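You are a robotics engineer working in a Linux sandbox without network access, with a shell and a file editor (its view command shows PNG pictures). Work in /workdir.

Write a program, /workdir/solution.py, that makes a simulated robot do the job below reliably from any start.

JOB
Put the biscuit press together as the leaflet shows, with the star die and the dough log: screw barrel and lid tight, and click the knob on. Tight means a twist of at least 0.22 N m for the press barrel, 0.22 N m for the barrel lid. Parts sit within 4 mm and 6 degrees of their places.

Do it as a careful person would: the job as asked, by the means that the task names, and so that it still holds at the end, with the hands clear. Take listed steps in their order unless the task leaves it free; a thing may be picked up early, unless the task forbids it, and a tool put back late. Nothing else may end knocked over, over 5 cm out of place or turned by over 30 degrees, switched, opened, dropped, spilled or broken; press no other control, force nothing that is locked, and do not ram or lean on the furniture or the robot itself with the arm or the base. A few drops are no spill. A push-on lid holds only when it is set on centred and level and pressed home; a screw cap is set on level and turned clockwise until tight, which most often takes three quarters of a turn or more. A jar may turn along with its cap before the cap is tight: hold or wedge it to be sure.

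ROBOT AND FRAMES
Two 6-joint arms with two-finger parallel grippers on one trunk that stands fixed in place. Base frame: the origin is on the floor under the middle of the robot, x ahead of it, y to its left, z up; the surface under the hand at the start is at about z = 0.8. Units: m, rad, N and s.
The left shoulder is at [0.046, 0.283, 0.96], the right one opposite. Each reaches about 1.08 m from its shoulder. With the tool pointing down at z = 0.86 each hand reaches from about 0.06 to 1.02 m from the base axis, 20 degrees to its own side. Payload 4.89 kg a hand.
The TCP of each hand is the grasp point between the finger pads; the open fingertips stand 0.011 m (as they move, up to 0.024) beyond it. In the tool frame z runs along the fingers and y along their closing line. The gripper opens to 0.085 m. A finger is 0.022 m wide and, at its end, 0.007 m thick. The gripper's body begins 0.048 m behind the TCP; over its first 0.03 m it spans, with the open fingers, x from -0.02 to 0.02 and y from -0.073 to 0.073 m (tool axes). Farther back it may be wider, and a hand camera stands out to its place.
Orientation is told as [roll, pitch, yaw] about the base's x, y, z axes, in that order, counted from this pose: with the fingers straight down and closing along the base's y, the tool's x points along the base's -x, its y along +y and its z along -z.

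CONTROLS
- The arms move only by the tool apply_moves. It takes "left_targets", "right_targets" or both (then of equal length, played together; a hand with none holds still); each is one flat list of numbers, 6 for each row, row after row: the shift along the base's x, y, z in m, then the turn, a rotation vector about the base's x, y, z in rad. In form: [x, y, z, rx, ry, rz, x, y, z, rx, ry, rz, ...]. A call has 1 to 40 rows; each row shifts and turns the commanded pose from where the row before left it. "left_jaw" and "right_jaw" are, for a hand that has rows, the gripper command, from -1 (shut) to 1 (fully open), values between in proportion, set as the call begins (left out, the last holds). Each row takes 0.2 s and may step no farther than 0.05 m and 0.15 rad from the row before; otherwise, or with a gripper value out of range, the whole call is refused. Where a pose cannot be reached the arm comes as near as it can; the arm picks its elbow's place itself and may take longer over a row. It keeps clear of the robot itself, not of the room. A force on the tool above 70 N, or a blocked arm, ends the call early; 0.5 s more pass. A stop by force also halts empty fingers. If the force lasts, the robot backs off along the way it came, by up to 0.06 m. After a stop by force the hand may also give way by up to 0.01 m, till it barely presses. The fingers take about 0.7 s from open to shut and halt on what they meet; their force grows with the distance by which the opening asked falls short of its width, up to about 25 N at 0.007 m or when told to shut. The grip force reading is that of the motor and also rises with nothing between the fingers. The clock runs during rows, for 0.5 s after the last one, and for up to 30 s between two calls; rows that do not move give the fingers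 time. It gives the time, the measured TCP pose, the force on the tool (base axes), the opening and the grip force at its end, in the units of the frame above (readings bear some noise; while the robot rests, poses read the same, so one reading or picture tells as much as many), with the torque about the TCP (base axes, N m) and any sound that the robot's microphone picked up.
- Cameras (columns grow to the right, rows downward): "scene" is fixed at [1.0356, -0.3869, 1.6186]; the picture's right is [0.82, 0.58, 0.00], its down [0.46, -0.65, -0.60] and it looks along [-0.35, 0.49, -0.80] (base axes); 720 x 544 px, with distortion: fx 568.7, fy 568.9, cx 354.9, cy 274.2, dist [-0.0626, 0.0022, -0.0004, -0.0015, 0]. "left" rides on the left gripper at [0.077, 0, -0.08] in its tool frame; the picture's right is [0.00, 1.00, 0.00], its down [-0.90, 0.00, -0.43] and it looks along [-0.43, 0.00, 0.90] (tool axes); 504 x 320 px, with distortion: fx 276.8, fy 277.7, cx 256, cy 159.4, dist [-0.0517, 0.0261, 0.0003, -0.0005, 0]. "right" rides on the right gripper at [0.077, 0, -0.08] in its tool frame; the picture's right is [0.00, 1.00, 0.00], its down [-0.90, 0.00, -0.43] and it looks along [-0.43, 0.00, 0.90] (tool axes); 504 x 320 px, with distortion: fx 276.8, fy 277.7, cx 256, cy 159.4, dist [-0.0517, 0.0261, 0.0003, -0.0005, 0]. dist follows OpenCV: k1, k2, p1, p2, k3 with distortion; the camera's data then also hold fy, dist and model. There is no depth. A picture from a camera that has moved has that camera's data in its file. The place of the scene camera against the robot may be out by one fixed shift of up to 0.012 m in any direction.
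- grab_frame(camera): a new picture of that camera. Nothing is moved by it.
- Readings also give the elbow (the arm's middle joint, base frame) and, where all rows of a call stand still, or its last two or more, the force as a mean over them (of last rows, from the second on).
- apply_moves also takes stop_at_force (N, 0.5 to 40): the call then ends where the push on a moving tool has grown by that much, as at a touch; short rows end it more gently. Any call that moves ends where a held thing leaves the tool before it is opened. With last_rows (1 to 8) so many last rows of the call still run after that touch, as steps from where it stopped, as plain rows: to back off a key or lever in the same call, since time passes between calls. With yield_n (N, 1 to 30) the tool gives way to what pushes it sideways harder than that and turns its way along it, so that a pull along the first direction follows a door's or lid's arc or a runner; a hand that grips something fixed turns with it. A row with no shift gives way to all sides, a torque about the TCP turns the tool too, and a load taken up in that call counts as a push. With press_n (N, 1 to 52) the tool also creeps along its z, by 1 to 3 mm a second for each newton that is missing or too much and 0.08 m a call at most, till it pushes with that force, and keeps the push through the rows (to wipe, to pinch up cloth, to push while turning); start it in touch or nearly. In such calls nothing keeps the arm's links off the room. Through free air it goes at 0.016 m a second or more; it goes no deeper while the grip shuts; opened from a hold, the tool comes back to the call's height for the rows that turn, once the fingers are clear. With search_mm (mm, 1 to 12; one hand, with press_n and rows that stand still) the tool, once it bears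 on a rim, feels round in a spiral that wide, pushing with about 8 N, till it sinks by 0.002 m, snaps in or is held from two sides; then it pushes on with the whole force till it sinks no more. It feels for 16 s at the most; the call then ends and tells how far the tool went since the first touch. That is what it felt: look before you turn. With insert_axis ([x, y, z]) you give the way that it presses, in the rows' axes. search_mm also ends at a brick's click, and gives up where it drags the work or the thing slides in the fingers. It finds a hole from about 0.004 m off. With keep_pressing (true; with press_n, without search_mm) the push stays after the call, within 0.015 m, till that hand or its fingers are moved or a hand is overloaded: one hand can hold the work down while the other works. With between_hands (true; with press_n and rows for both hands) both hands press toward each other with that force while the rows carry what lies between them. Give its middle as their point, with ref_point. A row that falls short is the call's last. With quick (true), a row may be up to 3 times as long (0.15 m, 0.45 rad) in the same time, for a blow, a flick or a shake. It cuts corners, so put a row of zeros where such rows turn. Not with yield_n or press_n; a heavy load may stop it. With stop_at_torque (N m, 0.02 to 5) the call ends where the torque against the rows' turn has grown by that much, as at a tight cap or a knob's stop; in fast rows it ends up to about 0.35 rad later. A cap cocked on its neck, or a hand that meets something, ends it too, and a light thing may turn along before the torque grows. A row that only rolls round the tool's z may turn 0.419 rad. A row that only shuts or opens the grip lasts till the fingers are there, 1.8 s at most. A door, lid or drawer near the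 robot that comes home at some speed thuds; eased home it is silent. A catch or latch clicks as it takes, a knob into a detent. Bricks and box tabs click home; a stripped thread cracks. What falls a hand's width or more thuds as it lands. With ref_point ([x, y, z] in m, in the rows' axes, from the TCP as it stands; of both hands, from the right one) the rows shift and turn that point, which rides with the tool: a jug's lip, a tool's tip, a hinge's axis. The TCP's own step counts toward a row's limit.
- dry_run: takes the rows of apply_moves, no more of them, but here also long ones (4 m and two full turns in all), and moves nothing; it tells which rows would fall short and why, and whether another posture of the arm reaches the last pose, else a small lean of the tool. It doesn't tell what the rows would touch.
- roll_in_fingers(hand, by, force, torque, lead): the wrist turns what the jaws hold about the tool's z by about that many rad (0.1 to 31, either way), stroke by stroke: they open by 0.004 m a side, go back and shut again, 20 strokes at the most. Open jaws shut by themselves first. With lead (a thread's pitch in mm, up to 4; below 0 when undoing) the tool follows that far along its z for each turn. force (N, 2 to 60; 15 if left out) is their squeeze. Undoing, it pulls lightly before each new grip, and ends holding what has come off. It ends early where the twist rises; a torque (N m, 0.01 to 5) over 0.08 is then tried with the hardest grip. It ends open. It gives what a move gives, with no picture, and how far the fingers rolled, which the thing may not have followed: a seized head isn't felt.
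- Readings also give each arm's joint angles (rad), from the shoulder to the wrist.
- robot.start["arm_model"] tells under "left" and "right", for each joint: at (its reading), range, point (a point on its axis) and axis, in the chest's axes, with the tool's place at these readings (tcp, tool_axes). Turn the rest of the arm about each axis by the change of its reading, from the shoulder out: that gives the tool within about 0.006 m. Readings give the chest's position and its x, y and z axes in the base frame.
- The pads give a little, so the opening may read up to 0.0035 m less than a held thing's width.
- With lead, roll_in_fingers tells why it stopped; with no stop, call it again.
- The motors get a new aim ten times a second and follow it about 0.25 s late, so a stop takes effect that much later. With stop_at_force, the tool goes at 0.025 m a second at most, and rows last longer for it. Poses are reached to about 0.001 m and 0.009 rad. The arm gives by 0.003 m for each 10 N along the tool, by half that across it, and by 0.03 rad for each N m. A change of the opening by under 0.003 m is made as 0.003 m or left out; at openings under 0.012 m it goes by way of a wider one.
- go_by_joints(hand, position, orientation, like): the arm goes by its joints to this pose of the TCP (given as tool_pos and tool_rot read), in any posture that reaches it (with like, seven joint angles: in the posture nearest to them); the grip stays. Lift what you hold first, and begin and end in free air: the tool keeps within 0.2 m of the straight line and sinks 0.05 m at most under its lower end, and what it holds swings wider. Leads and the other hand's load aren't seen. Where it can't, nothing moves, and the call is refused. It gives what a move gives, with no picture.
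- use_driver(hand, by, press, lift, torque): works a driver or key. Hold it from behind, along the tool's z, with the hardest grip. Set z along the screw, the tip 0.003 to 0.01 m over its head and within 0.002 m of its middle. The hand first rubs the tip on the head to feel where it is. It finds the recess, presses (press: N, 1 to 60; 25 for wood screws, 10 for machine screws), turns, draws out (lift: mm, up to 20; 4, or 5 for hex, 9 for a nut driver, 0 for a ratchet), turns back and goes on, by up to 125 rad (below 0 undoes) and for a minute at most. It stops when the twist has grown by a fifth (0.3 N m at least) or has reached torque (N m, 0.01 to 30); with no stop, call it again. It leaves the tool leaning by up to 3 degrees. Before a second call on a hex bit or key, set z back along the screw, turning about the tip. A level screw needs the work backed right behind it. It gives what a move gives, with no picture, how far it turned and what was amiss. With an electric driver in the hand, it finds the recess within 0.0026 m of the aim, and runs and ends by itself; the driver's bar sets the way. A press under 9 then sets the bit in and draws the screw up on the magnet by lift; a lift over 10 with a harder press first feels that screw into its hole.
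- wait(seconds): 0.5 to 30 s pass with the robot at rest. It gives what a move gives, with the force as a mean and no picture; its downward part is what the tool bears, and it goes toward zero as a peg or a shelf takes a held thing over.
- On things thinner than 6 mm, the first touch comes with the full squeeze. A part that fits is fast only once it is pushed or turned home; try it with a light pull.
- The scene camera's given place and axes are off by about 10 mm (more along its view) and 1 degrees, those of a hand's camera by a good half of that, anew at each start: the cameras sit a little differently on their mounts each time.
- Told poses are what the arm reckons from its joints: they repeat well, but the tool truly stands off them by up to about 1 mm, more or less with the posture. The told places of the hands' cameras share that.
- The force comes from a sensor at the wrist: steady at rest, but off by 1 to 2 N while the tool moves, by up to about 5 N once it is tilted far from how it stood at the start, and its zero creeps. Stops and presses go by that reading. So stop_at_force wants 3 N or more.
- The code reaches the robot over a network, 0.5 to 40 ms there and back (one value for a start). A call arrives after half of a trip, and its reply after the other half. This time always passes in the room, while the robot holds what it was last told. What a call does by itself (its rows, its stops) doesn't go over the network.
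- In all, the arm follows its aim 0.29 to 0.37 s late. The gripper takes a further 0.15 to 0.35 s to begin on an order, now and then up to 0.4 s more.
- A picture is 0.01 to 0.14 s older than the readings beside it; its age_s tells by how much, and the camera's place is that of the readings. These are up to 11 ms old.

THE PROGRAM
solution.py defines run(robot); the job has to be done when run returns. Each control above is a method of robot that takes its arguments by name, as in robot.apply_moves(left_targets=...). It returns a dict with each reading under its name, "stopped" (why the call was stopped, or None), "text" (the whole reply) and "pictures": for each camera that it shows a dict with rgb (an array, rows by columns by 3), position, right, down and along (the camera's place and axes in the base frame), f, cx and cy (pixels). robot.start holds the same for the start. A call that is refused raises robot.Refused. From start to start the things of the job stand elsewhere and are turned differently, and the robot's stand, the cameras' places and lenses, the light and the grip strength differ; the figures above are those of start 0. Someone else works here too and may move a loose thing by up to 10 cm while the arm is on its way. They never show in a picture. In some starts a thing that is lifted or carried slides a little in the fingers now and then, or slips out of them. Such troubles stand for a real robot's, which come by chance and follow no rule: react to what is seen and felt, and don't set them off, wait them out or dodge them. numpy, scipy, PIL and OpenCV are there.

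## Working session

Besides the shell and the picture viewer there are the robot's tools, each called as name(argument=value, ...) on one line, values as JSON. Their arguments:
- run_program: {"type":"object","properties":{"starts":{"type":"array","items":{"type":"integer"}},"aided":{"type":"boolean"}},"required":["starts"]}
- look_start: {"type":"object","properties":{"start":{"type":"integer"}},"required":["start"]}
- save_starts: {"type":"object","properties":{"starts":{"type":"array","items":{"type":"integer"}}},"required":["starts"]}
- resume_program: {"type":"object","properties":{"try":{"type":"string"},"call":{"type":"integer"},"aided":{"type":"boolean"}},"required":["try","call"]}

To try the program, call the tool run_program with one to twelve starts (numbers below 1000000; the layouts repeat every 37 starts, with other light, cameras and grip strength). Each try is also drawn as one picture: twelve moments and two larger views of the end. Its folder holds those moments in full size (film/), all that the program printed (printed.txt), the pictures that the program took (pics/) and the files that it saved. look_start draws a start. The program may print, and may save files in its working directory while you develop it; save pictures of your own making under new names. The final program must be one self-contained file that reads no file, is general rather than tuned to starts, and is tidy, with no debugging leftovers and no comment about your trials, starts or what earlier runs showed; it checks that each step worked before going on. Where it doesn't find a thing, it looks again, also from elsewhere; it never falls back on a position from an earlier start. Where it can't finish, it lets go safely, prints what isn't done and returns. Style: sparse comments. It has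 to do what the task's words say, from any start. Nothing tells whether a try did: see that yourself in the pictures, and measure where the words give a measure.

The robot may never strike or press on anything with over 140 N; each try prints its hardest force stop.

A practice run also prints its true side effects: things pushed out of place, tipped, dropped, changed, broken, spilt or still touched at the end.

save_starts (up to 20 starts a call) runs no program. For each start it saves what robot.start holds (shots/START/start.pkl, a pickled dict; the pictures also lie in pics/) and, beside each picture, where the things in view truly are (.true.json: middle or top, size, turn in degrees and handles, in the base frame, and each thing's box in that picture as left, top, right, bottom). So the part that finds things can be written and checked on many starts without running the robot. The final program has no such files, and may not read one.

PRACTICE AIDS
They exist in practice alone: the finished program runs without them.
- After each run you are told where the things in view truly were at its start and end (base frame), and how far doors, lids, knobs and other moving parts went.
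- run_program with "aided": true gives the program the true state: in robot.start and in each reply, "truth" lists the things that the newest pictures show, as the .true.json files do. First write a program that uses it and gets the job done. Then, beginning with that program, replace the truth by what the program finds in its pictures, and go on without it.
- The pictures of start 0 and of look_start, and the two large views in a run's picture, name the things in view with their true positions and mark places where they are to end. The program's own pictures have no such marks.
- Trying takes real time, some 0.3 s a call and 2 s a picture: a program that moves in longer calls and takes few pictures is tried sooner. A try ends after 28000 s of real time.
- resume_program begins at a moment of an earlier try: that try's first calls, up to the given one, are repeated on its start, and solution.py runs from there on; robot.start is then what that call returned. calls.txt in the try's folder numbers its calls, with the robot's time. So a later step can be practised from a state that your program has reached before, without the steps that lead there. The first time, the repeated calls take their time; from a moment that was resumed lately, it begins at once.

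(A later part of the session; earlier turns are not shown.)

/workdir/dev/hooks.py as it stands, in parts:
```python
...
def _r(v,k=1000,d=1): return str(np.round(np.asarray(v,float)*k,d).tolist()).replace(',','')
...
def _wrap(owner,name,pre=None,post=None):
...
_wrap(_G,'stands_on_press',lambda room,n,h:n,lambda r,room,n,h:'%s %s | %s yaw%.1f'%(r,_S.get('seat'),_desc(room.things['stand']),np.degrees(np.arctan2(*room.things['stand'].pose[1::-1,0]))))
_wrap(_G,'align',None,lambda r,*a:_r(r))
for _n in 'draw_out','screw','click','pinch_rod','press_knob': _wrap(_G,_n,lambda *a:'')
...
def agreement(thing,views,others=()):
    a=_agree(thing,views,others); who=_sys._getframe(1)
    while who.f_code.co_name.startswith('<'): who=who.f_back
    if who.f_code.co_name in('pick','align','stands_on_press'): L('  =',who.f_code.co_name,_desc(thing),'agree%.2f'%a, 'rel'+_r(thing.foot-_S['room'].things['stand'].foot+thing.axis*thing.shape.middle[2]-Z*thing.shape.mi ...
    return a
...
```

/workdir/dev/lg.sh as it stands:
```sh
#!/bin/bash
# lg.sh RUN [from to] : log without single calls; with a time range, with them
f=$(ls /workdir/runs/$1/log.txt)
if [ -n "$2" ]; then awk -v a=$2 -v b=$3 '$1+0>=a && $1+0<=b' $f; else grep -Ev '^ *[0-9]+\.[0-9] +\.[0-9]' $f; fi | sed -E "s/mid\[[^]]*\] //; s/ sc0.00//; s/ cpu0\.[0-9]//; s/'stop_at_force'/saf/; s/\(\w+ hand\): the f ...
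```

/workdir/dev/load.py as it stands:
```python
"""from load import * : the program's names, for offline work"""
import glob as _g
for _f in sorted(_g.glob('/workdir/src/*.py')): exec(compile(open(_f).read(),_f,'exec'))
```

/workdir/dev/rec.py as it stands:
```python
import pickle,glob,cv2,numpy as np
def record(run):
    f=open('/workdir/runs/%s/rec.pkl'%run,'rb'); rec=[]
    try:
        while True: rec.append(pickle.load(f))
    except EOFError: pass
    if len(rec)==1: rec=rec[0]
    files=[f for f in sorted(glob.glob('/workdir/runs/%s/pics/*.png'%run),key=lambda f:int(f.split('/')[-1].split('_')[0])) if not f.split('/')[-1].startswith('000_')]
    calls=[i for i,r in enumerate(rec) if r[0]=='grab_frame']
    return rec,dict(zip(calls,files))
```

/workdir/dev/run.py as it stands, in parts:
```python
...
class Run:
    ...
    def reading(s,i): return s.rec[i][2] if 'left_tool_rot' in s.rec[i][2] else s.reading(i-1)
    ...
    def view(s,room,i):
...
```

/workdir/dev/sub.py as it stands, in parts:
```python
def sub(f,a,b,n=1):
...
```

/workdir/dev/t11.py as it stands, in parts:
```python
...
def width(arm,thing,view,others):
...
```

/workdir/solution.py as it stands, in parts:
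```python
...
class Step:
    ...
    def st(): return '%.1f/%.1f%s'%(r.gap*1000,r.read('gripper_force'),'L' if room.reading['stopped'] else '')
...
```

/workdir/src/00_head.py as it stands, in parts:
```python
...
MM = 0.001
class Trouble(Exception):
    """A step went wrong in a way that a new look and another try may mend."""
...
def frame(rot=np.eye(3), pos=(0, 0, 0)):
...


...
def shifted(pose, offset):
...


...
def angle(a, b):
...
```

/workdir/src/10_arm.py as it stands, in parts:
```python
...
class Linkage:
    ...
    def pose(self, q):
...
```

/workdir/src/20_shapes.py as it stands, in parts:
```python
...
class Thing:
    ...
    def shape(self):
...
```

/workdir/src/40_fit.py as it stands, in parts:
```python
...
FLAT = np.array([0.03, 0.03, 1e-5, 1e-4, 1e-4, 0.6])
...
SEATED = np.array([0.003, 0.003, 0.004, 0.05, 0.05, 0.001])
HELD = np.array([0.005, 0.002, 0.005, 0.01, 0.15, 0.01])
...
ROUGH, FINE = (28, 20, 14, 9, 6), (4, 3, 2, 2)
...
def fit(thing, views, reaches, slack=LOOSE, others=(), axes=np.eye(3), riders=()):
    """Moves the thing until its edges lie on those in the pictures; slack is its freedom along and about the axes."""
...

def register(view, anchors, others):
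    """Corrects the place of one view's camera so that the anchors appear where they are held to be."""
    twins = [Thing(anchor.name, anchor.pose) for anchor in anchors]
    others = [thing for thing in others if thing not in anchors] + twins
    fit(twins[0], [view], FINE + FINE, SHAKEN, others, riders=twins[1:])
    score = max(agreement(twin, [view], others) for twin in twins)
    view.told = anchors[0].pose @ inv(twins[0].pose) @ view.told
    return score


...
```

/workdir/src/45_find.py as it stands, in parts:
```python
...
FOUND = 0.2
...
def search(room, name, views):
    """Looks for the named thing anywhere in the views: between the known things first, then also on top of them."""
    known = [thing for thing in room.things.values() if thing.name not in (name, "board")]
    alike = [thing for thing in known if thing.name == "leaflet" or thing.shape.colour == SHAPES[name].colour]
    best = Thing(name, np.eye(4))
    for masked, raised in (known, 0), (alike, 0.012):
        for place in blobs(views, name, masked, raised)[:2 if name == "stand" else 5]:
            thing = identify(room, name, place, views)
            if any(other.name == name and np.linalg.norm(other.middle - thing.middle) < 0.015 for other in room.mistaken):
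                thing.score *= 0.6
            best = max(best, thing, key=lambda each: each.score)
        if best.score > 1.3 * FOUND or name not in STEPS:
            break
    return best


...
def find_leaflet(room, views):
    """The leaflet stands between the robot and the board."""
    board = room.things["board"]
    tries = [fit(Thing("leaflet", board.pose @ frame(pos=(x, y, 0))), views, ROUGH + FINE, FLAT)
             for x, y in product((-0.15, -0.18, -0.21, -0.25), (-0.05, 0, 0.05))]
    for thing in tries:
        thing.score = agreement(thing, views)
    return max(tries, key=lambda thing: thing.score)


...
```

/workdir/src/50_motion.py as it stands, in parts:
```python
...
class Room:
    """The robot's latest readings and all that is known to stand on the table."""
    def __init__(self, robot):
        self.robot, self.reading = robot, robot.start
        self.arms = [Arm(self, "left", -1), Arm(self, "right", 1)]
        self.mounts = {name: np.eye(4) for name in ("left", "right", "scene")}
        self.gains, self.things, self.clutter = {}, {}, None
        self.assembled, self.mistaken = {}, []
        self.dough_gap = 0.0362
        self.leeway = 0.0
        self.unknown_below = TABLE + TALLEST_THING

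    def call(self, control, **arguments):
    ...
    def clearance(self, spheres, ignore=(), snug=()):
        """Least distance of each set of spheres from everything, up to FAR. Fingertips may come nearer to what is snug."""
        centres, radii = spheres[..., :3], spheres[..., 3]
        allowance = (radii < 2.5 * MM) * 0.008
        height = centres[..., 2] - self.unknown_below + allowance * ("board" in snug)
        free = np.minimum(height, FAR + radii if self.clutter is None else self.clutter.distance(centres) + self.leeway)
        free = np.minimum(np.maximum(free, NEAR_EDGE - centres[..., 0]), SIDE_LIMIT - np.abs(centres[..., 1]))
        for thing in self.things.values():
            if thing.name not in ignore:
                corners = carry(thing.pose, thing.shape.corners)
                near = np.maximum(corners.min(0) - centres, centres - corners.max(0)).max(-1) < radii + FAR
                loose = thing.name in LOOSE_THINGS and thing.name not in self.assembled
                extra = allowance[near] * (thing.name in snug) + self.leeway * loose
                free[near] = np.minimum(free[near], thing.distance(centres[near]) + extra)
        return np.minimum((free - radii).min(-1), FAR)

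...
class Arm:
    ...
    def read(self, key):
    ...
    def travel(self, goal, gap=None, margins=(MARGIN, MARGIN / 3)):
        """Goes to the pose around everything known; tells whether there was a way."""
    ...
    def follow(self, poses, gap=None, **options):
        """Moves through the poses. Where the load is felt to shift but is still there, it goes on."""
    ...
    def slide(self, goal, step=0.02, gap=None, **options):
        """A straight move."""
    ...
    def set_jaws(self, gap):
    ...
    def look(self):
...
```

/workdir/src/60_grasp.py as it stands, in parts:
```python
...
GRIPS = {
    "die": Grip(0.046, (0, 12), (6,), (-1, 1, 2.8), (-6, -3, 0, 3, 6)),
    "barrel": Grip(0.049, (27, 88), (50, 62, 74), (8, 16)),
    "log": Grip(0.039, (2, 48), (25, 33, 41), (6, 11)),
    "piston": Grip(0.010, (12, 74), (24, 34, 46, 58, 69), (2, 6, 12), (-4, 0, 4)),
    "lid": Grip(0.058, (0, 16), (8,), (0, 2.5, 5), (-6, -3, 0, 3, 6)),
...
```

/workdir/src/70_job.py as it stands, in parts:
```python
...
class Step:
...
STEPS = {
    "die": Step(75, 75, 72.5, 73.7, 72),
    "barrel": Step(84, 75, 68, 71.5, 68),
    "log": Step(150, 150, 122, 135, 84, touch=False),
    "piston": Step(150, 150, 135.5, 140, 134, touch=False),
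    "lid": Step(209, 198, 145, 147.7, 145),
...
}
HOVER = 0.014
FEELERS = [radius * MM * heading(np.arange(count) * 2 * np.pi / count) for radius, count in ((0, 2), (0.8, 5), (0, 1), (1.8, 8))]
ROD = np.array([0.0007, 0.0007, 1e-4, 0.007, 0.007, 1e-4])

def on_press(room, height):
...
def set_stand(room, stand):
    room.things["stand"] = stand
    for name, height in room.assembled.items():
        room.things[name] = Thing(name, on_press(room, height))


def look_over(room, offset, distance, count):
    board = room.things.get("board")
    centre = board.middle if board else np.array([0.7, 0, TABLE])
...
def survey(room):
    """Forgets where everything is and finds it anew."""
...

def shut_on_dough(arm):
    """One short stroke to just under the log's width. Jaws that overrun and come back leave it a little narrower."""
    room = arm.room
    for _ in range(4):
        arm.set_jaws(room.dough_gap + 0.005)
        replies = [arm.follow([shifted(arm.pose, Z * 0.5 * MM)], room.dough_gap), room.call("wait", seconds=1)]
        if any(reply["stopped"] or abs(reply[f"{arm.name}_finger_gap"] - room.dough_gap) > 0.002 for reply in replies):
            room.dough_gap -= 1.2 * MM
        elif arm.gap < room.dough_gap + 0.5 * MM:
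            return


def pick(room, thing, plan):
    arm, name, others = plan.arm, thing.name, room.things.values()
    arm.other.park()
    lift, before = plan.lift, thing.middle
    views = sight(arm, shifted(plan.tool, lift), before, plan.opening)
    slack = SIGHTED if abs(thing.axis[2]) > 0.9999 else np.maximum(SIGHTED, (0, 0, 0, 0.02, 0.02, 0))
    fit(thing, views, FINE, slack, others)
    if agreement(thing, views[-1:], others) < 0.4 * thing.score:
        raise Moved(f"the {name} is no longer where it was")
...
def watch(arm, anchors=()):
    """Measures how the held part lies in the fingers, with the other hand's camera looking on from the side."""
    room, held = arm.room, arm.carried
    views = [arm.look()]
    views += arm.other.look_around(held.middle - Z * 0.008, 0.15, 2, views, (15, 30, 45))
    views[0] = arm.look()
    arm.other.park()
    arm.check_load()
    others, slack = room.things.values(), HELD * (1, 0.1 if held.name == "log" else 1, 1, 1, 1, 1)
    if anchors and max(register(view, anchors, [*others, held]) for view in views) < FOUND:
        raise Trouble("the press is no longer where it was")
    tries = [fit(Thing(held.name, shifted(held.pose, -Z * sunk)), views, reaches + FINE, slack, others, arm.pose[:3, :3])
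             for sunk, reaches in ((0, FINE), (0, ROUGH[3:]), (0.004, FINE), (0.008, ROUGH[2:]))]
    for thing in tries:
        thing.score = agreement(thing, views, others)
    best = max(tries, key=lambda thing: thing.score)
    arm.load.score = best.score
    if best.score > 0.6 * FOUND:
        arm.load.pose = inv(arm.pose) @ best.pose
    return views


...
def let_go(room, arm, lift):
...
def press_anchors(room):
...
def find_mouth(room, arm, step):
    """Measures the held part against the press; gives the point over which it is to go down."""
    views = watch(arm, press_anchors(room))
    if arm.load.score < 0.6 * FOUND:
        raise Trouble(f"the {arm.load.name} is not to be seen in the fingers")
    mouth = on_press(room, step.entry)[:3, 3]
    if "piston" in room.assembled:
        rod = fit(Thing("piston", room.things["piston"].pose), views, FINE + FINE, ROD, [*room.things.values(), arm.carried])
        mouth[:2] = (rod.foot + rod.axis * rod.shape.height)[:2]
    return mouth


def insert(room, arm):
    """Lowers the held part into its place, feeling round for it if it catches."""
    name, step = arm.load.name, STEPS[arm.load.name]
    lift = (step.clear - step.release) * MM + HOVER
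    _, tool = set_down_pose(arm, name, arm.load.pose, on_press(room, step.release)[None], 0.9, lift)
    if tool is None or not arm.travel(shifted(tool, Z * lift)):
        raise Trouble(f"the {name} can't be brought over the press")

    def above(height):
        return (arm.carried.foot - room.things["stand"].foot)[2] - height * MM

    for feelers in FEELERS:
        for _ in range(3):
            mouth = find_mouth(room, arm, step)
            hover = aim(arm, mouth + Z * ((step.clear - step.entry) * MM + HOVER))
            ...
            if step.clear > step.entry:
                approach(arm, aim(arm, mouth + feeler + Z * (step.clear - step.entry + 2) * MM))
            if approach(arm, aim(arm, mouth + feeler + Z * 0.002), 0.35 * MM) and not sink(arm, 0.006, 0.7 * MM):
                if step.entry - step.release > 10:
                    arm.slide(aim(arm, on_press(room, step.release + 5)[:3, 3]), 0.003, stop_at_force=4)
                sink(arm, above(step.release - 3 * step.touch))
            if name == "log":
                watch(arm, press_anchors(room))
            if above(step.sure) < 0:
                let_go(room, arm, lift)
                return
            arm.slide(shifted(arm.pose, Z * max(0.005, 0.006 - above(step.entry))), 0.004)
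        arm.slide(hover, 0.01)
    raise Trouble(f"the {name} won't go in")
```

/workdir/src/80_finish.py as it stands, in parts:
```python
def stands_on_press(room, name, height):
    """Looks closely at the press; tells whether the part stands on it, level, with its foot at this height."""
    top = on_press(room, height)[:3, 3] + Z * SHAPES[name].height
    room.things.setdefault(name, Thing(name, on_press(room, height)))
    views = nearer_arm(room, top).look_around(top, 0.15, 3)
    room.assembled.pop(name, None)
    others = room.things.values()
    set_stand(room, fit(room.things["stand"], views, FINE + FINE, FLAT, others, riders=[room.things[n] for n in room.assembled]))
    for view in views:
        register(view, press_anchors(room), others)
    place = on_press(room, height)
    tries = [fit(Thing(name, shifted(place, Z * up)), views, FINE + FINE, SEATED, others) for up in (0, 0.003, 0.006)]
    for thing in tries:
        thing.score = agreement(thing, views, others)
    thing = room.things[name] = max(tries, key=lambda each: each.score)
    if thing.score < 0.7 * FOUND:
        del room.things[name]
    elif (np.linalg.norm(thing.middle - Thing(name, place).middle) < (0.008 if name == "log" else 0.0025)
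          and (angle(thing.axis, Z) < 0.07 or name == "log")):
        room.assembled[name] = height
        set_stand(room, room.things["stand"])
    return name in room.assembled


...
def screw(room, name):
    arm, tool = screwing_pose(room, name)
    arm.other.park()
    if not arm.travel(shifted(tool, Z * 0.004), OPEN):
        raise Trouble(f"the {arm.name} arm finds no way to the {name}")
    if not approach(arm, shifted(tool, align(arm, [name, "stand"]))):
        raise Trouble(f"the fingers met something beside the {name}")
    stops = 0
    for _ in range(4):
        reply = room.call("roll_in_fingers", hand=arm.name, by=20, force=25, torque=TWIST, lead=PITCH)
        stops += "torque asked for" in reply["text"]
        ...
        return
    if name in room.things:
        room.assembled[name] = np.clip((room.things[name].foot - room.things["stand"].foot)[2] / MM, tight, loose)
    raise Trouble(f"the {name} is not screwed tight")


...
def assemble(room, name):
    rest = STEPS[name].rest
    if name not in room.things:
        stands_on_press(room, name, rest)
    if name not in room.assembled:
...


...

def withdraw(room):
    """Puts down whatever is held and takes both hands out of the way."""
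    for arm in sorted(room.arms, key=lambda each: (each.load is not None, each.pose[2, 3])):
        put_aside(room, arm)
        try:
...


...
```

View /workdir/view/a.jpg

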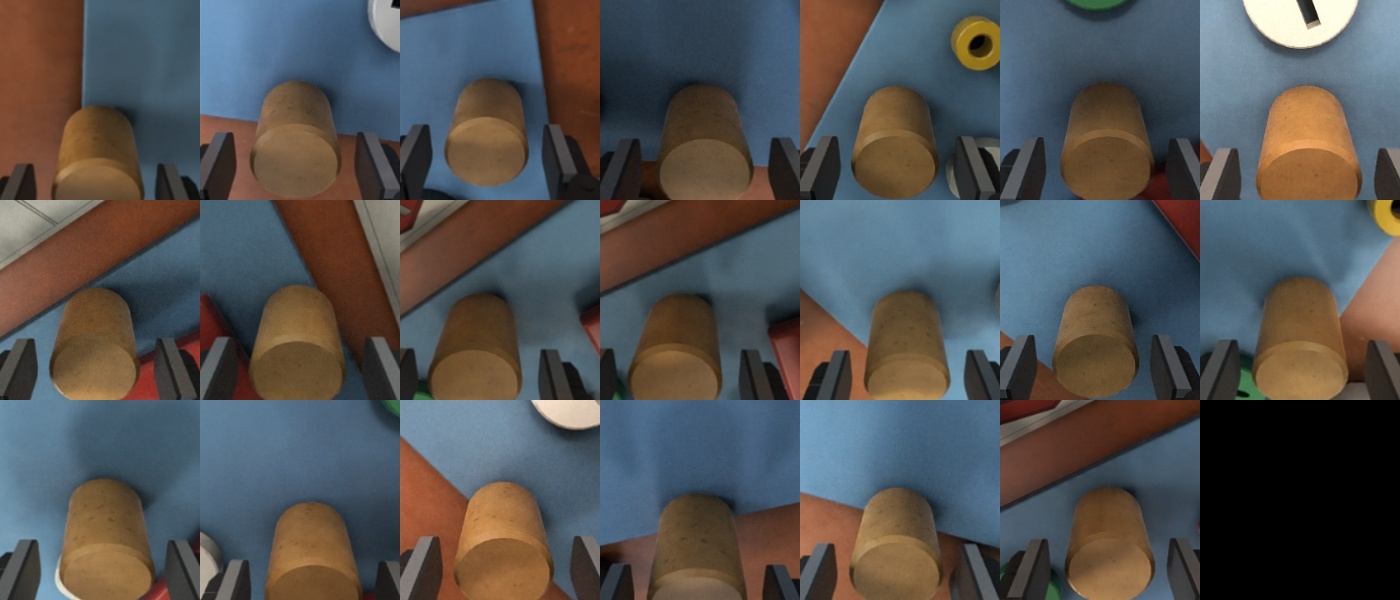

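```bash
cd /workdir/dev; cat x_jaw.py; cat sub.py; cat build.py; sed -n 1,58p ../src/30_view.py
```

```text
def run(robot):
    import pickle,time
    robot.start=dict(robot.wait(seconds=.5),**{k:v for k,v in pickle.load(open('/workdir/shots/16/start.pkl','rb')).items() if k=='arm_model'})
    room=Room(robot); l,r=room.arms; f=open('jaw.txt','w'); home=r.pose
    def st(): return '%.1f/%.1f%s'%(r.gap*1000,r.read('gripper_force'),'L' if room.reading['stopped'] else '')
    r.set_jaws(.05); up=shifted(home,Z*.05); r.slide(up)
    for tag,row,n,o in ('.6',.0006,1,{}),('1',.001,1,{}),('2x2',.002,2,{}),('10',.01,1,{}),('q2',.002,1,dict(quick=True)),('saf',.002,1,dict(stop_at_force=20)),('sat',.002,1,dict(stop_at_torque=2)),('yield',.002,1,dict(yield_n=20)):
        out=[]
        for pre in .041,.085,.085:
            r.set_jaws(pre); r.slide(shifted(up,Z*row*n)); t=room.reading['time']; p=r.pose
            r.follow([shifted(p,-Z*row*(k+1)) for k in range(n)],.0362,**o); out.append('%.1fs:'%(room.reading['time']-t)+st())
        print(tag,*out,file=f,flush=True)
    out=[]
    for g in np.arange(.0350,.0376,.0001):
        r.set_jaws(.042); r.set_jaws(g); out.append('%.1f:%.1f'%(g*1000,r.gap*1000))
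    print(*out,file=f)
    out=[]
    for d in .0003,.0006,.001,.0015,.002,-.0003,-.0006,-.001,-.0015,-.002:
        r.set_jaws(.044); r.set_jaws(.0362); t=room.reading['time']; r.set_jaws(.0362+d); out.append('%.1f:%.1f(%.1fs)'%(d*1000,r.gap*1000,room.reading['time']-t))
    print(*out,file=f)
    q=robot.grab_frame(camera='right'); print([k for k in q],file=f); q=robot.dry_run(right_targets=[0,0,.01,0,0,0]); print([k for k in q],file=f)
    r.set_jaws(.055)
def sub(f,a,b,n=1):
    import glob
    f=glob.glob('/workdir/src/%s*'%f)[0] if not f.endswith('.py') else f
    s=open(f).read(); assert a in s,(f,a); open(f,'w').write(s.replace(a,b) if n==0 else s.replace(a,b,n))
"""build.py [extra.py ...]: concatenates src/*.py (+ dev tails) into solution.py"""
import sys,glob
src=''.join(open(f).read() for f in sorted(glob.glob('/workdir/src/*.py')))
for f in sys.argv[1:]: src+='\n\n'+open(f).read()
open('/workdir/solution.py','w').write(src)
print(len(src.split('\n')),'lines')


# ---------------------------------------------------------------- pictures

BOARD_RGB = np.array([90, 120, 146])
ANY = (-999, 999)
COLOURS = {  # ranges of hue in degrees, of saturation and of log brightness
    "red": ((-12, 17), (0.2, 9), ANY),
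    "brown": ((17, 45), (0.2, 9), ANY),
    "tan": ((46, 66), (0.24, 9), ANY),
    "yellow": ((66, 112), (0.2, 9), ANY),
    "green": ((122, 188), (0.2, 9), ANY),
    "blue": ((195, 240), (0.18, 9), ANY),
    "black": (ANY, (-1, 0.17), (0, 4.6)),
    "grey": (ANY, (-1, 0.17), (4.25, 9)),
    "white": (ANY, (-1, 0.17), (4.7, 9)),
}
MARCH = np.geomspace(0.002, 0.16, 32)


def within(value, limits, softness):
    return np.clip(0.5 + np.minimum(value - limits[0], limits[1] - value) / softness, 0, 1)


def colour_maps(rgb):
    r, g, b = np.moveaxis(np.log(np.maximum(rgb, 0) + 12), -1, 0)
    hue, saturation = (np.degrees(np.arctan2(g - b, r - g)) + 60) % 360 - 60, np.hypot(g - b, r - g)
    level = (r + g + b) / 3
    return {name: np.uint8(255 * within(hue, hues, 6) * within(saturation, saturations, 0.08) * within(level, levels, 0.25))
            for name, (hues, saturations, levels) in COLOURS.items()}


class View:
    """One picture, freed of distortion, with the robot's own body masked out."""

    def __init__(self, room, camera):
        picture = room.robot.grab_frame(camera=camera)["pictures"][camera]
        self.room, self.camera = room, camera
        self.told = frame(np.array([picture["right"], picture["down"], picture["along"]]).T, picture["position"])
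        self.focal = np.array([picture["f"], picture.get("fy", picture["f"])])
        self.centre = np.array([picture["cx"], picture["cy"]])
        lens = np.vstack([np.c_[np.diag(self.focal), self.centre], Z])
        size = picture["rgb"].shape[1::-1]
        maps = cv2.initUndistortRectifyMap(lens, np.array(picture.get("dist", np.zeros(5))), None, lens, size, cv2.CV_32FC1)
        rgb = cv2.remap(np.float32(picture["rgb"]), *maps, cv2.INTER_CUBIC, borderMode=cv2.BORDER_REPLICATE)
        smooth = cv2.GaussianBlur(rgb, (0, 0), 0.6)
        self.slopes = [np.int16(cv2.Scharr(smooth, cv2.CV_32F, *order)) for order in ((1, 0), (0, 1))]
        self.open = self.past_robot(rgb.shape[:2])
        bluish = (smooth[..., 2] > 1.35 * smooth[..., 0]) & (smooth[..., 1] > 1.15 * smooth[..., 0]) & (self.open > 0)
        if camera not in room.gains and bluish.sum() > 4000:
            room.gains[camera] = np.float32(BOARD_RGB / np.median(smooth[bluish], 0))
        self.colours = colour_maps(smooth * room.gains.get(camera, 1))

    def past_robot(self, size):
        mask = np.zeros(size, np.uint8)
        mask[3:-3, 3:-3] = 1
        for arm in self.room.arms:
            spheres = np.r_[arm.hand(arm.pose), arm.linkage.spheres(arm.joints) + (0, 0, 0, 0.008)]
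```

```bash
cd /workdir/dev; python3 - <<'E'
from sub import sub
import re
s=open('../src/70_job.py').read()
old=s[s.index('def shut_on_dough'):s.index('def pick(')]
sub('70',old,'''def seen_width(arm, log):
    """The log's width along the fingers' closing line."""
    edges, closing = arm.look().edges(log, arm.room.things.values()), arm.pose[:3, 1]
    if not edges:
        raise Trouble("the log is not to be seen between the fingers")
    offsets, weights = edges.search(8)
    bulges, side = offsets / np.abs(edges.rates @ closing), (edges.points - log.middle) @ closing
    flanks = [bulges[edges.outline & (sign * side > 0.018) & (weights > 0.3)] for sign in (-1, 1)]
    return GRIPS["log"].width + np.clip(sum(np.median(flank) for flank in flanks if len(flank)), -0.005, 0.5 * MM)


def shut_on_dough(arm, log):
    """One short stroke to just under the log's width. Jaws that overrun and come back leave it narrower."""
    opening = arm.gap
    for _ in range(5):
        gap = seen_width(arm, log) - DOUGH_SQUEEZE
        arm.set_jaws(gap + 0.005)
        replies = [arm.follow([shifted(arm.pose, Z * 0.5 * MM)], gap), arm.room.call("wait", seconds=1)]
        if not any(reply["stopped"] or not -0.002 < reply[f"{arm.name}_finger_gap"] - gap < 0.8 * MM for reply in replies):
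            return
        arm.set_jaws(opening)
    raise Trouble("the fingers get no light hold on the log")


''')
sub('70','        shut_on_dough(arm)','        shut_on_dough(arm, thing)')
sub('70','HOVER = 0.014\n','HOVER = 0.014\nDOUGH_SQUEEZE = 0.003\n')
sub('50','        self.dough_gap = 0.0362\n','')
from run import *
R=Run('028_start16'); st=R.rec[209][2]['state']
import pickle; pickle.dump(st,open('/workdir/dev/st16.pkl','wb'))
E
cat > x_jaw.py <<'E'
def run(robot):
    import pickle,time
    robot.start=dict(robot.wait(seconds=.5),**{k:v for k,v in pickle.load(open('/workdir/shots/16/start.pkl','rb')).items() if k=='arm_model'})
    room=Room(robot); l,r=room.arms; f=open('jaw.txt','w'); home=r.pose; st=pickle.load(open('/workdir/dev/st16.pkl','rb'))
    room.things={n:Thing(n,*p) for n,p in st['things'].items()}; room.mounts=st['mounts']; room.gains=st['gains']; log=room.things['log']
    opening=r.gap; n=0
    for rep in range(5):
      for sq,stroke in (2.6,3.3),(2.6,5),(2.6,12),(3,3.3),(3,5),(3,12):
        w=seen_width(r,log); gap=w-sq*MM
        r.set_jaws(gap+stroke*MM); g0=r.gap; t=room.reading['time']
        a=r.follow([shifted(home,Z*.0005)],gap); b=room.call('wait',seconds=1)
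        L=a['stopped'] or b['stopped']
        print('w%.1f sq%.1f st%.0f(%.1f): %+.1f %+.1f %.1fN %.1fs %s'%(w*1e3,sq,stroke,(g0-gap)*1e3,(a['right_finger_gap']-gap)*1e3,(b['right_finger_gap']-gap)*1e3,b['right_gripper_force'],a['time']-t,'L' if L else ''),file=f,flush=True)
        r.follow([home]*2,opening); n+=bool(L)
        if n>=3: break
      if n>=3: break
    print(seen_width(r,log),file=f)
E
python3 build.py x_jaw.py
```

```text
1813 lines
```

resume_program(try="028_start16", call=208)

```text
start 16: the program ran to its end; ended at 755 s after 82 calls; force stops 0; side effects: none; picture: runs/031_start16/film.png
truly, at the start (base frame, m): biscuit press stand middle [0.835, -0.046, 0.849], turned -178.0 degrees; star die middle [0.695, -0.099, 0.818], turned -74.0 degrees; chilled dough log middle [0.807, -0.226, 0.837], turned -171.0 degrees; press piston middle [0.821, 0.188, 0.849], turned -147.0 degrees; stop collar middle [0.877, -0.236, 0.82], turned 155.0 degrees; press barrel middle [0.706, 0.145, 0.842], turned -135.0 degrees; barrel lid middle [0.832, 0.101, 0.82], turned -176.0 degrees; press knob middle [0.923, 0.086, 0.826], turned 66.0 degrees; dough block middle [0.574, 0.259, 0.811]; dough block middle [0.479, 0.242, 0.811]; press leaflet middle [0.525, -0.04, 0.933], turned 90.0 degrees; scale tare key middle [0.484, -0.49, 0.865], slid to -0.0 (shut 0.0, open 0.002); rough dough lump middle [0.48, 0.325, 0.814]; dough ball middle [0.678, 0.343, 0.817]; dough ball middle [0.753, 0.255, 0.82]; weighing scale middle [0.612, -0.45, 0.858], turned -90.0 degrees
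truly, at the end (base frame, m): biscuit press stand middle [0.836, -0.045, 0.849], turned 179.0 degrees; chilled dough log middle [0.808, -0.227, 0.837], turned -170.0 degrees; press piston middle [0.821, 0.188, 0.849], turned -147.0 degrees; stop collar middle [0.877, -0.236, 0.82], turned 155.0 degrees; press barrel middle [0.836, -0.045, 0.918], turned 94.0 degrees; barrel lid middle [0.832, 0.101, 0.82], turned -176.0 degrees; press knob middle [0.923, 0.086, 0.826], turned 66.0 degrees; flower die middle [0.735, -0.212, 0.818], turned 92.0 degrees; ribbon die middle [0.878, -0.143, 0.818], turned 92.0 degrees; small blue board middle [0.814, -0.03, 0.806], turned 92.0 degrees; weighing scale middle [0.612, -0.45, 0.858], turned -90.0 degrees; wooden biscuit press middle [0.885, -0.505, 0.843], turned -90.0 degrees; press leaflet middle [0.525, -0.04, 0.933], turned 90.0 degrees; scale tare key middle [0.484, -0.49, 0.865], slid to -0.0 (shut 0.0, open 0.002); dough ball middle [0.485, 0.48, 0.818]; dough ball middle [0.497, 0.409, 0.819]
truly, parts that move: scale tare key slides from 0 (shut) to 2 (open) mm: -0 at the start, -0 to -0 on the way, -0 at the end
```

```bash
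cd /workdir; cat runs/031*/jaw.txt
```

```text
w39.1 sq2.6 st3(4.0): +0.2 +0.2 1.6N 1.6s 
w39.1 sq2.6 st5(5.0): +0.6 +0.6 1.4N 1.1s 
w39.1 sq2.6 st12(12.5): -0.5 -0.5 1.3N 1.6s 
w39.1 sq3.0 st3(4.0): +0.3 +0.3 1.4N 1.6s 
w39.3 sq3.0 st5(5.2): +0.4 +0.4 1.3N 1.6s 
w39.4 sq3.0 st12(12.6): +0.3 +0.0 0.2N 1.9s L
w38.2 sq2.6 st3(3.8): +0.4 +0.4 1.0N 1.6s 
w38.4 sq2.6 st5(5.0): +0.2 +0.2 0.9N 1.6s 
w38.5 sq2.6 st12(12.0): +0.5 +0.5 0.3N 1.7s 
w38.3 sq3.0 st3(3.1): +0.4 +0.4 0.6N 1.7s 
w38.5 sq3.0 st5(5.3): +0.5 +0.5 0.9N 1.6s 
w38.5 sq3.0 st12(12.4): -0.1 -0.1 1.5N 1.6s 
w38.6 sq2.6 st3(3.1): +0.4 +0.4 0.5N 1.6s 
w38.6 sq2.6 st5(5.1): +1.1 -1.3 1.7N 1.7s L
w38.7 sq2.6 st12(12.9): -0.7 -0.7 1.6N 1.6s 
w38.7 sq3.0 st3(3.4): +0.3 +0.7 0.4N 1.8s L
0.03775381253640394
```

```bash
cd /workdir/dev; python3 - <<'E'
from sub import sub
sub('70','-0.002 < reply[f"{arm.name}_finger_gap"] - gap < 0.8 * MM','-0.002 < reply[f"{arm.name}_finger_gap"] - gap < 0.7 * MM')
# A
sub('70','''    tries = [fit(Thing(held.name, shifted(held.pose, -Z * sunk)), views, reaches + FINE, slack, others, arm.pose[:3, :3])
             for sunk, reaches in ((0, FINE), (0, ROUGH[3:]), (0.004, FINE), (0.008, ROUGH[2:]))]
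    for thing in tries:
        thing.score = agreement(thing, views, others)
    best = max(tries, key=lambda thing: thing.score)
''','''    starts = [(0, FINE), (4, FINE), *((sunk, ROUGH[3:]) for sunk in range(-8, min(33, int(held.shape.height / MM)), 8))]
    best = best_of([fit(Thing(held.name, shifted(held.pose, -Z * sunk * MM)), views, reaches + FINE, slack, others, arm.pose[:3, :3])
                    for sunk, reaches in starts], views, others)
''')
sub('40','''def register(''','''def best_of(tries, views, others=()):
    for thing in tries:
        thing.score = agreement(thing, views, others)
    return max(tries, key=lambda thing: thing.score)


def register(''')
sub('45','''    tries = [fit(Thing("leaflet", board.pose @ frame(pos=(x, y, 0))), views, ROUGH + FINE, FLAT)
             for x, y in product((-0.15, -0.18, -0.21, -0.25), (-0.05, 0, 0.05))]
    for thing in tries:
        thing.score = agreement(thing, views)
    return max(tries, key=lambda thing: thing.score)
''','''    return best_of([fit(Thing("leaflet", board.pose @ frame(pos=(x, y, 0))), views, ROUGH + FINE, FLAT)
                    for x, y in product((-0.15, -0.18, -0.21, -0.25), (-0.05, 0, 0.05))], views)
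''')
sub('70','''    if arm.load.score < 0.6 * FOUND:
        raise Trouble(f"the {arm.load.name} is not to be seen in the fingers")''','''    if arm.load.score < (0.6 if arm.load.name == "log" else 0.9) * FOUND:
        raise Trouble(f"the {arm.load.name} is not to be seen in the fingers")''')
sub('70','''    if tool is None or not arm.travel(shifted(tool, Z * lift)):
        raise Trouble(f"the {name} can't be brought over the press")''','''    if tool is None or not any(arm.travel(shifted(tool, Z * (lift + spare))) for spare in (0.02, 0.01, 0)):
        raise Trouble(f"the {name} can't be brought over the press")''')
sub('70','''            if above(step.sure) < 0:
                let_go(room, arm, lift)
                return
            arm.slide(shifted(arm.pose, Z * max(0.005, 0.006 - above(step.entry))), 0.004)
''','''            if above(step.sure) < 0 or not draw_back(arm, max(0.005, 0.006 - above(step.entry))):
                let_go(room, arm, lift)
                return
''')
sub('70','''def insert(room, arm):''','''def draw_back(arm, height):
    """Lifts the held part off the press; where it hangs on to the press, sets it back and tells so."""
    start, bearing = arm.pose, arm.read("ft_force")[2]
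    arm.slide(shifted(start, Z * 0.002))
    caught = arm.slide(shifted(start, Z * height), 0.003, stop_at_force=6)["stopped"]
    if caught:
        arm.slide(start)
    return not caught


def insert(room, arm):''')
sub('70','start, bearing = arm.pose, arm.read("ft_force")[2]','start = arm.pose')
# B
sub('50','self.assembled, self.mistaken = {}, []','self.assembled, self.mistaken = {}, []\n        self.lost, self.phantoms = [], []  # parts that may have been left on the press, and the room kept for them')
sub('50','for thing in self.things.values():\n            if thing.name not in ignore:','for thing in *self.things.values(), *self.phantoms:\n            if thing.name not in ignore:')
sub('70','''        room.things[name] = Thing(name, on_press(room, height))


def look_over''','''        room.things[name] = Thing(name, on_press(room, height))
    room.phantoms = [Thing(name, on_press(room, height)) for name in room.lost for height in (STEPS[name].entry, STEPS[name].rest)]


def look_over''')
sub('80','''    room.things.setdefault(name, Thing(name, on_press(room, height)))
''','')
sub('80','''    room.assembled.pop(name, None)
''','''    room.assembled.pop(name, None)
    room.lost = []
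''')
sub('80','''    tries = [fit(Thing(name, shifted(place, Z * up)), views, FINE + FINE, SEATED, others) for up in (0, 0.003, 0.006)]
    for thing in tries:
        thing.score = agreement(thing, views, others)
    thing = room.things[name] = max(tries, key=lambda each: each.score)
    if thing.score < 0.7 * FOUND:
        del room.things[name]
    elif (np.linalg.norm(thing.middle - Thing(name, place).middle) < (0.008 if name == "log" else 0.0025)
          and (angle(thing.axis, Z) < 0.07 or name == "log")):
        room.assembled[name] = height
        set_stand(room, room.things["stand"])
    return name in room.assembled
''','''    thing = best_of([fit(Thing(name, shifted(place, Z * up)), views, FINE + FINE, SEATED, others) for up in (0, 0.003, 0.006)], views, others)
    if thing.score > 0.7 * FOUND:
        room.things[name], off = thing, np.linalg.norm(thing.middle - Thing(name, place).middle)
        if off < 0.008 if name == "log" else off < 0.0025 and angle(thing.axis, Z) < 0.07:
            room.assembled[name] = height
            set_stand(room, room.things["stand"])
    return name in room.assembled
''')
sub('80','''    if name in room.things:
        room.assembled[name] = np.clip(''','''    if room.things[name].score:
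        room.assembled[name] = np.clip(''')
sub('80','''    if name not in room.things:
        stands_on_press(room, name, rest)''','''    if room.lost:
        stands_on_press(room, name, rest)''')
sub('80','''            withdraw(room)
            survey(room)
''','''            withdraw(room)
            room.lost = [left[0]] if failures and left[0] not in room.assembled else []
            survey(room)
''')
sub('45','''    for masked, raised in (known, 0), (alike, 0.012):
''','''    for masked, raised in ((known, 0), (alike, 0.012), (alike, 0.075), (alike, 0.15))[:4 if name in room.lost else 2]:
''')
sub('hooks.py',"who.f_code.co_name.startswith('<')","who.f_code.co_name.startswith(('<','best_of'))")
sub('hooks.py',"_wrap(_G,'align',","_wrap(_G,'seen_width',None,lambda r,*a:_r(r))\n_wrap(_G,'draw_back',None,lambda r,*a:r)\n_wrap(_G,'align',")
E
grep -n "class Thing" -A12 ../src/20_shapes.py; python3 build.py hooks.py; ./lg.sh 028_start34 | cut -c1-170 | sed -n 20,60p
```

```text
97:class Thing:
98-    name: str
99-    pose: np.ndarray
100-    score: float = 0.0
101-
102-    @property
103-    def shape(self):
104-        return SHAPES[self.name]
105-
106-    @property
107-    def axis(self):
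108-        return self.pose[:3, 2]
109-
1892 lines
 211.6 = pick die tilt0.0 sc0.73 ERR[0.2 -1.3 -0.4] ttilt0 agree0.56 
 216.0 = pick die tilt0.0 sc0.73 ERR[0.1 -1.3 -0.4] ttilt0 agree0.36 
 220.3 < pick 
 220.3 > insert 
 246.6 < watch 3 views die tilt1.5 ERR[0.3 -0.8 0.8] ttilt0 hold[7.7 -0.7 26.0] lean-18.5 sc0.48 cpu1.6
 246.6 < find_mouth [0.0 0.0] standERR[0.5 -0.9 -0.4] ttilt0 cpu1.6
 254.4 > let_go die tilt0.1 ERR[-0.0 -0.9 -0.5] ttilt1 rel[0.5 -0.0 72.8]
 257.3 > stands_on_press die
 279.7 = stands_on_press die tilt1.4 ERR[-0.5 -0.6 0.0] ttilt0 agree0.60 rel[0.4 -0.2 71.8]
 279.7 = stands_on_press die tilt1.4 ERR[-0.5 -0.6 0.0] ttilt0 agree0.60 rel[0.4 -0.2 71.8]
 279.7 = stands_on_press die tilt1.4 ERR[-0.4 -0.7 0.1] ttilt0 agree0.61 rel[0.5 -0.2 71.9]
 279.7 < stands_on_press True None | stand tilt0.0 sc0.38 ERR[0.1 -0.5 -0.4] ttilt0 yaw90.1 cpu1.6
 279.7 > assemble barrel
 279.7 > locate barrel
 316.6 < locate barrel tilt0.0 sc0.54 ERR[0.1 -0.4 -0.2] ttilt0 cpu3.1
 323.9 < plan_move cost1.32 left tilt0 open65 lean0 hold[0.0 0.0 74.8]
 323.9 > pick barrel
 332.7 = pick barrel tilt0.0 sc0.54 ERR[0.1 -0.6 -0.2] ttilt0 agree0.54 
 337.7 = pick barrel tilt0.0 sc0.54 ERR[0.1 -0.6 -0.2] ttilt0 agree0.53 
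 342.4 < pick 
 342.4 > insert 
 361.3 < watch 3 views barrel tilt0.2 ERR[-0.1 -0.2 25.0] ttilt0 hold[-0.6 -0.3 80.0] lean0.6 sc0.14 cpu1.8
 361.3 < find_mouth [0.0 0.0] standERR[0.1 -0.5 -0.4] ttilt0 cpu1.8
 387.9 < watch 3 views barrel tilt0.5 ERR[-0.0 -0.4 21.1] ttilt0 hold[-0.8 -0.2 83.9] lean0.8 sc0.14 cpu2.0
 387.9 < find_mouth [0.0 0.0] standERR[0.1 -0.5 -0.4] ttilt0 cpu2.0
 442.4 < watch 3 views barrel tilt1.7 ERR[-1.0 -1.1 -1.0] ttilt0 hold[-2.1 -1.7 105.7] lean2.8 sc0.27 cpu1.7
 442.4 < find_mouth [0.0 0.0] standERR[0.1 -1.5 -7.4] ttilt0 cpu1.7
 444.6 ! insert the barrel has slipped out of the fingers
 444.6 ! assemble the barrel has slipped out of the fingers
 451.1 > survey 
 666.7 ! survey the right arm was stopped on its way: stopped in row 10 (right hand): the held thing left the tool; the commanded pose is now the measured one
 675.1 > survey 
 913.9 < survey 
 board tilt0.0 ERR[3.5 12.5 -0.0] ttilt0
 leaflet tilt0.0 sc0.53 ERR[23.2 -2.4 1.6] ttilt0
 stand tilt0.0 sc0.28 ERR[12.9 40.6 -0.5] ttilt0
 die tilt0.0 ERR[7.9 41.6 -0.4] ttilt0
 flower die tilt0.0 sc0.66 ERR[4.8 15.0 -0.2] ttilt0
 collar tilt0.0 sc0.73 ERR[5.4 15.4 -0.2] ttilt0
 lid tilt0.0 sc0.59 ERR[4.1 13.9 -0.6] ttilt0
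 knob tilt0.0 sc0.71 ERR[5.0 14.4 0.6] ttilt0
```

```bash
cd /workdir/dev; ./lg.sh 028_start34 | cut -c1-170 | sed -n '2,6p;61,72p'; ./lg.sh 028_start34 342 362 | grep pic; ./lg.sh 028_start34 660 680 | cut -c1-200
```

```text
 165.7 < survey 
 board tilt0.0 ERR[0.9 -0.8 -0.0] ttilt0
 leaflet tilt0.0 sc0.77 ERR[21.1 -2.2 1.6] ttilt0
 stand tilt0.0 sc0.38 ERR[0.5 -0.9 -0.4] ttilt0
 flower die tilt0.0 sc0.74 ERR[1.0 -1.4 -0.2] ttilt0
 ribbon die tilt0.0 sc0.75 ERR[4.8 15.9 -0.4] ttilt0
 piston tilt0.0 sc0.59 ERR[0.2 0.3 -1.0] ttilt0
 log tilt0.0 sc0.70 ERR[1.4 3.5 0.4] ttilt0 yaw85.8 cpu42.7
 913.9 > assemble barrel
 913.9 > stands_on_press barrel
 935.6 = stands_on_press barrel tilt3.5 ERR[13.4 42.0 3.3] ttilt0 agree0.02 rel[1.4 1.2 68.1]
 935.6 = stands_on_press barrel tilt2.6 ERR[13.5 42.5 4.5] ttilt0 agree0.02 rel[1.5 1.7 69.7]
 935.6 = stands_on_press barrel tilt3.1 ERR[13.0 40.9 8.9] ttilt0 agree0.02 rel[1.0 0.1 73.8]
 935.6 < stands_on_press False None | stand tilt0.0 sc0.28 ERR[12.0 40.7 -0.5] ttilt0 yaw84.6 cpu2.1
 935.6 > locate barrel
 935.6 ! locate the barrel is not to be seen
 935.6 ! assemble the barrel is not to be seen
 342.4 < pick 
 345.3 .118 pic left
 351.4 .120 pic right
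 356.6 .122 pic right
 356.6 .123 pic left
 663.6 .243 r 30 [815.2 12.2 950.3] F [12.1 -5.8 13.0] g 68.4 
 663.6 .244 pic right
 666.7 .245 r 22 [813.7 19.6 939.8] F [5.6 -0.3 0.3] g 59.3 ['stopped in row 10 (right hand): the held thing left the tool; the commanded pose is now th']
 666.7 ! survey the right arm was stopped on its way: stopped in row 10 (right hand): the held thing left the tool; the commanded pose is now the measured one
 673.5 .246 r 30 [358.6 -461.0 1241.3] F [-0.2 0.6 1.2] g 58.5 
 675.1 .247 l 4 [359.7 459.3 1239.9] F [1.3 -0.9 -0.8] g 0.0 
 675.1 > survey 
 675.1 .248 pic scene
 679.8 .249 l 19 [704.8 160.4 1114.7] F [1.0 -0.2 -0.2] g 0.0 
 679.8 .250 pic left
```

```bash
cd /workdir/dev; cat > t12.py <<'E'
from run import *
import time
R=Run('028_start34'); room=R.room(123); views=[R.view(room,c) for c in (123,120,122)]; room.reading=R.reading(123); arm=room.arms[0]; held=arm.carried
others=room.things.values()
for v in views: register(v,press_anchors(room),[*others,held])
t=time.time()
for sunk,reaches in [(0, FINE), (4, FINE), *((sunk, ROUGH[3:]) for sunk in range(-8, min(33, int(held.shape.height / MM)), 8))]:
    th=fit(Thing(held.name, shifted(held.pose, -Z * sunk * MM)), views, reaches + FINE, HELD, others, arm.pose[:3, :3]); print(sunk,np.round((th.foot-held.foot)*1000,1),round(agreement(th,views,others),2))
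print(time.time()-t)
E
python3 t12.py; head -12 data.py
```

```text
0 [ 0.1 -0.4 -4.1] 0.13
4 [ 0.2 -0.4 -5.2] 0.14
-8 [-3.6  0.8  5.2] 0.07
0 [-0.2 -0.2 -3.1] 0.12
8 [ 0.4 -0.5 -9.6] 0.15
16 [  2.   -0.7 -15.9] 0.11
24 [  0.3  -0.6 -30. ] 0.49
32 [  0.3  -0.6 -30. ] 0.49
0.8612604141235352
from load import *
import pickle,glob,time
NAMES={'biscuit press stand':'stand','star die':'die','flower die':'flower die','ribbon die':'ribbon die','press barrel':'barrel','chilled dough log':'log','press piston':'piston','barrel lid':'lid','stop collar':'collar','press knob':'knob','small blue board':'board','press leaflet':'leaflet'}
SETS={int(f.split('start')[1].split('/')[0]):f for f in sorted(glob.glob('/workdir/runs/01[34]*/data.pkl'))}
def undist(p):
    K=np.array([[p['f'],0,p['cx']],[0,p.get('fy',p['f']),p['cy']],[0,0,1]]); return cv2.undistort(np.ascontiguousarray(p['rgb']),K,np.array(p['dist']))
class Fake:
    def grab_frame(s,camera): return {'pictures':{camera:s.pic}}
def dataset(s):
    d=pickle.load(open(SETS[s] if isinstance(s,int) else s,'rb')); rb=Fake(); rb.start=d['start']; room=Room(rb); views=[]
    for p in d['views']:
        rb.pic=p; room.reading=p['read']; v=View(room,p['cam']); v.rgb=undist(p); v.tag=p['tag']; views.append(v)
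```

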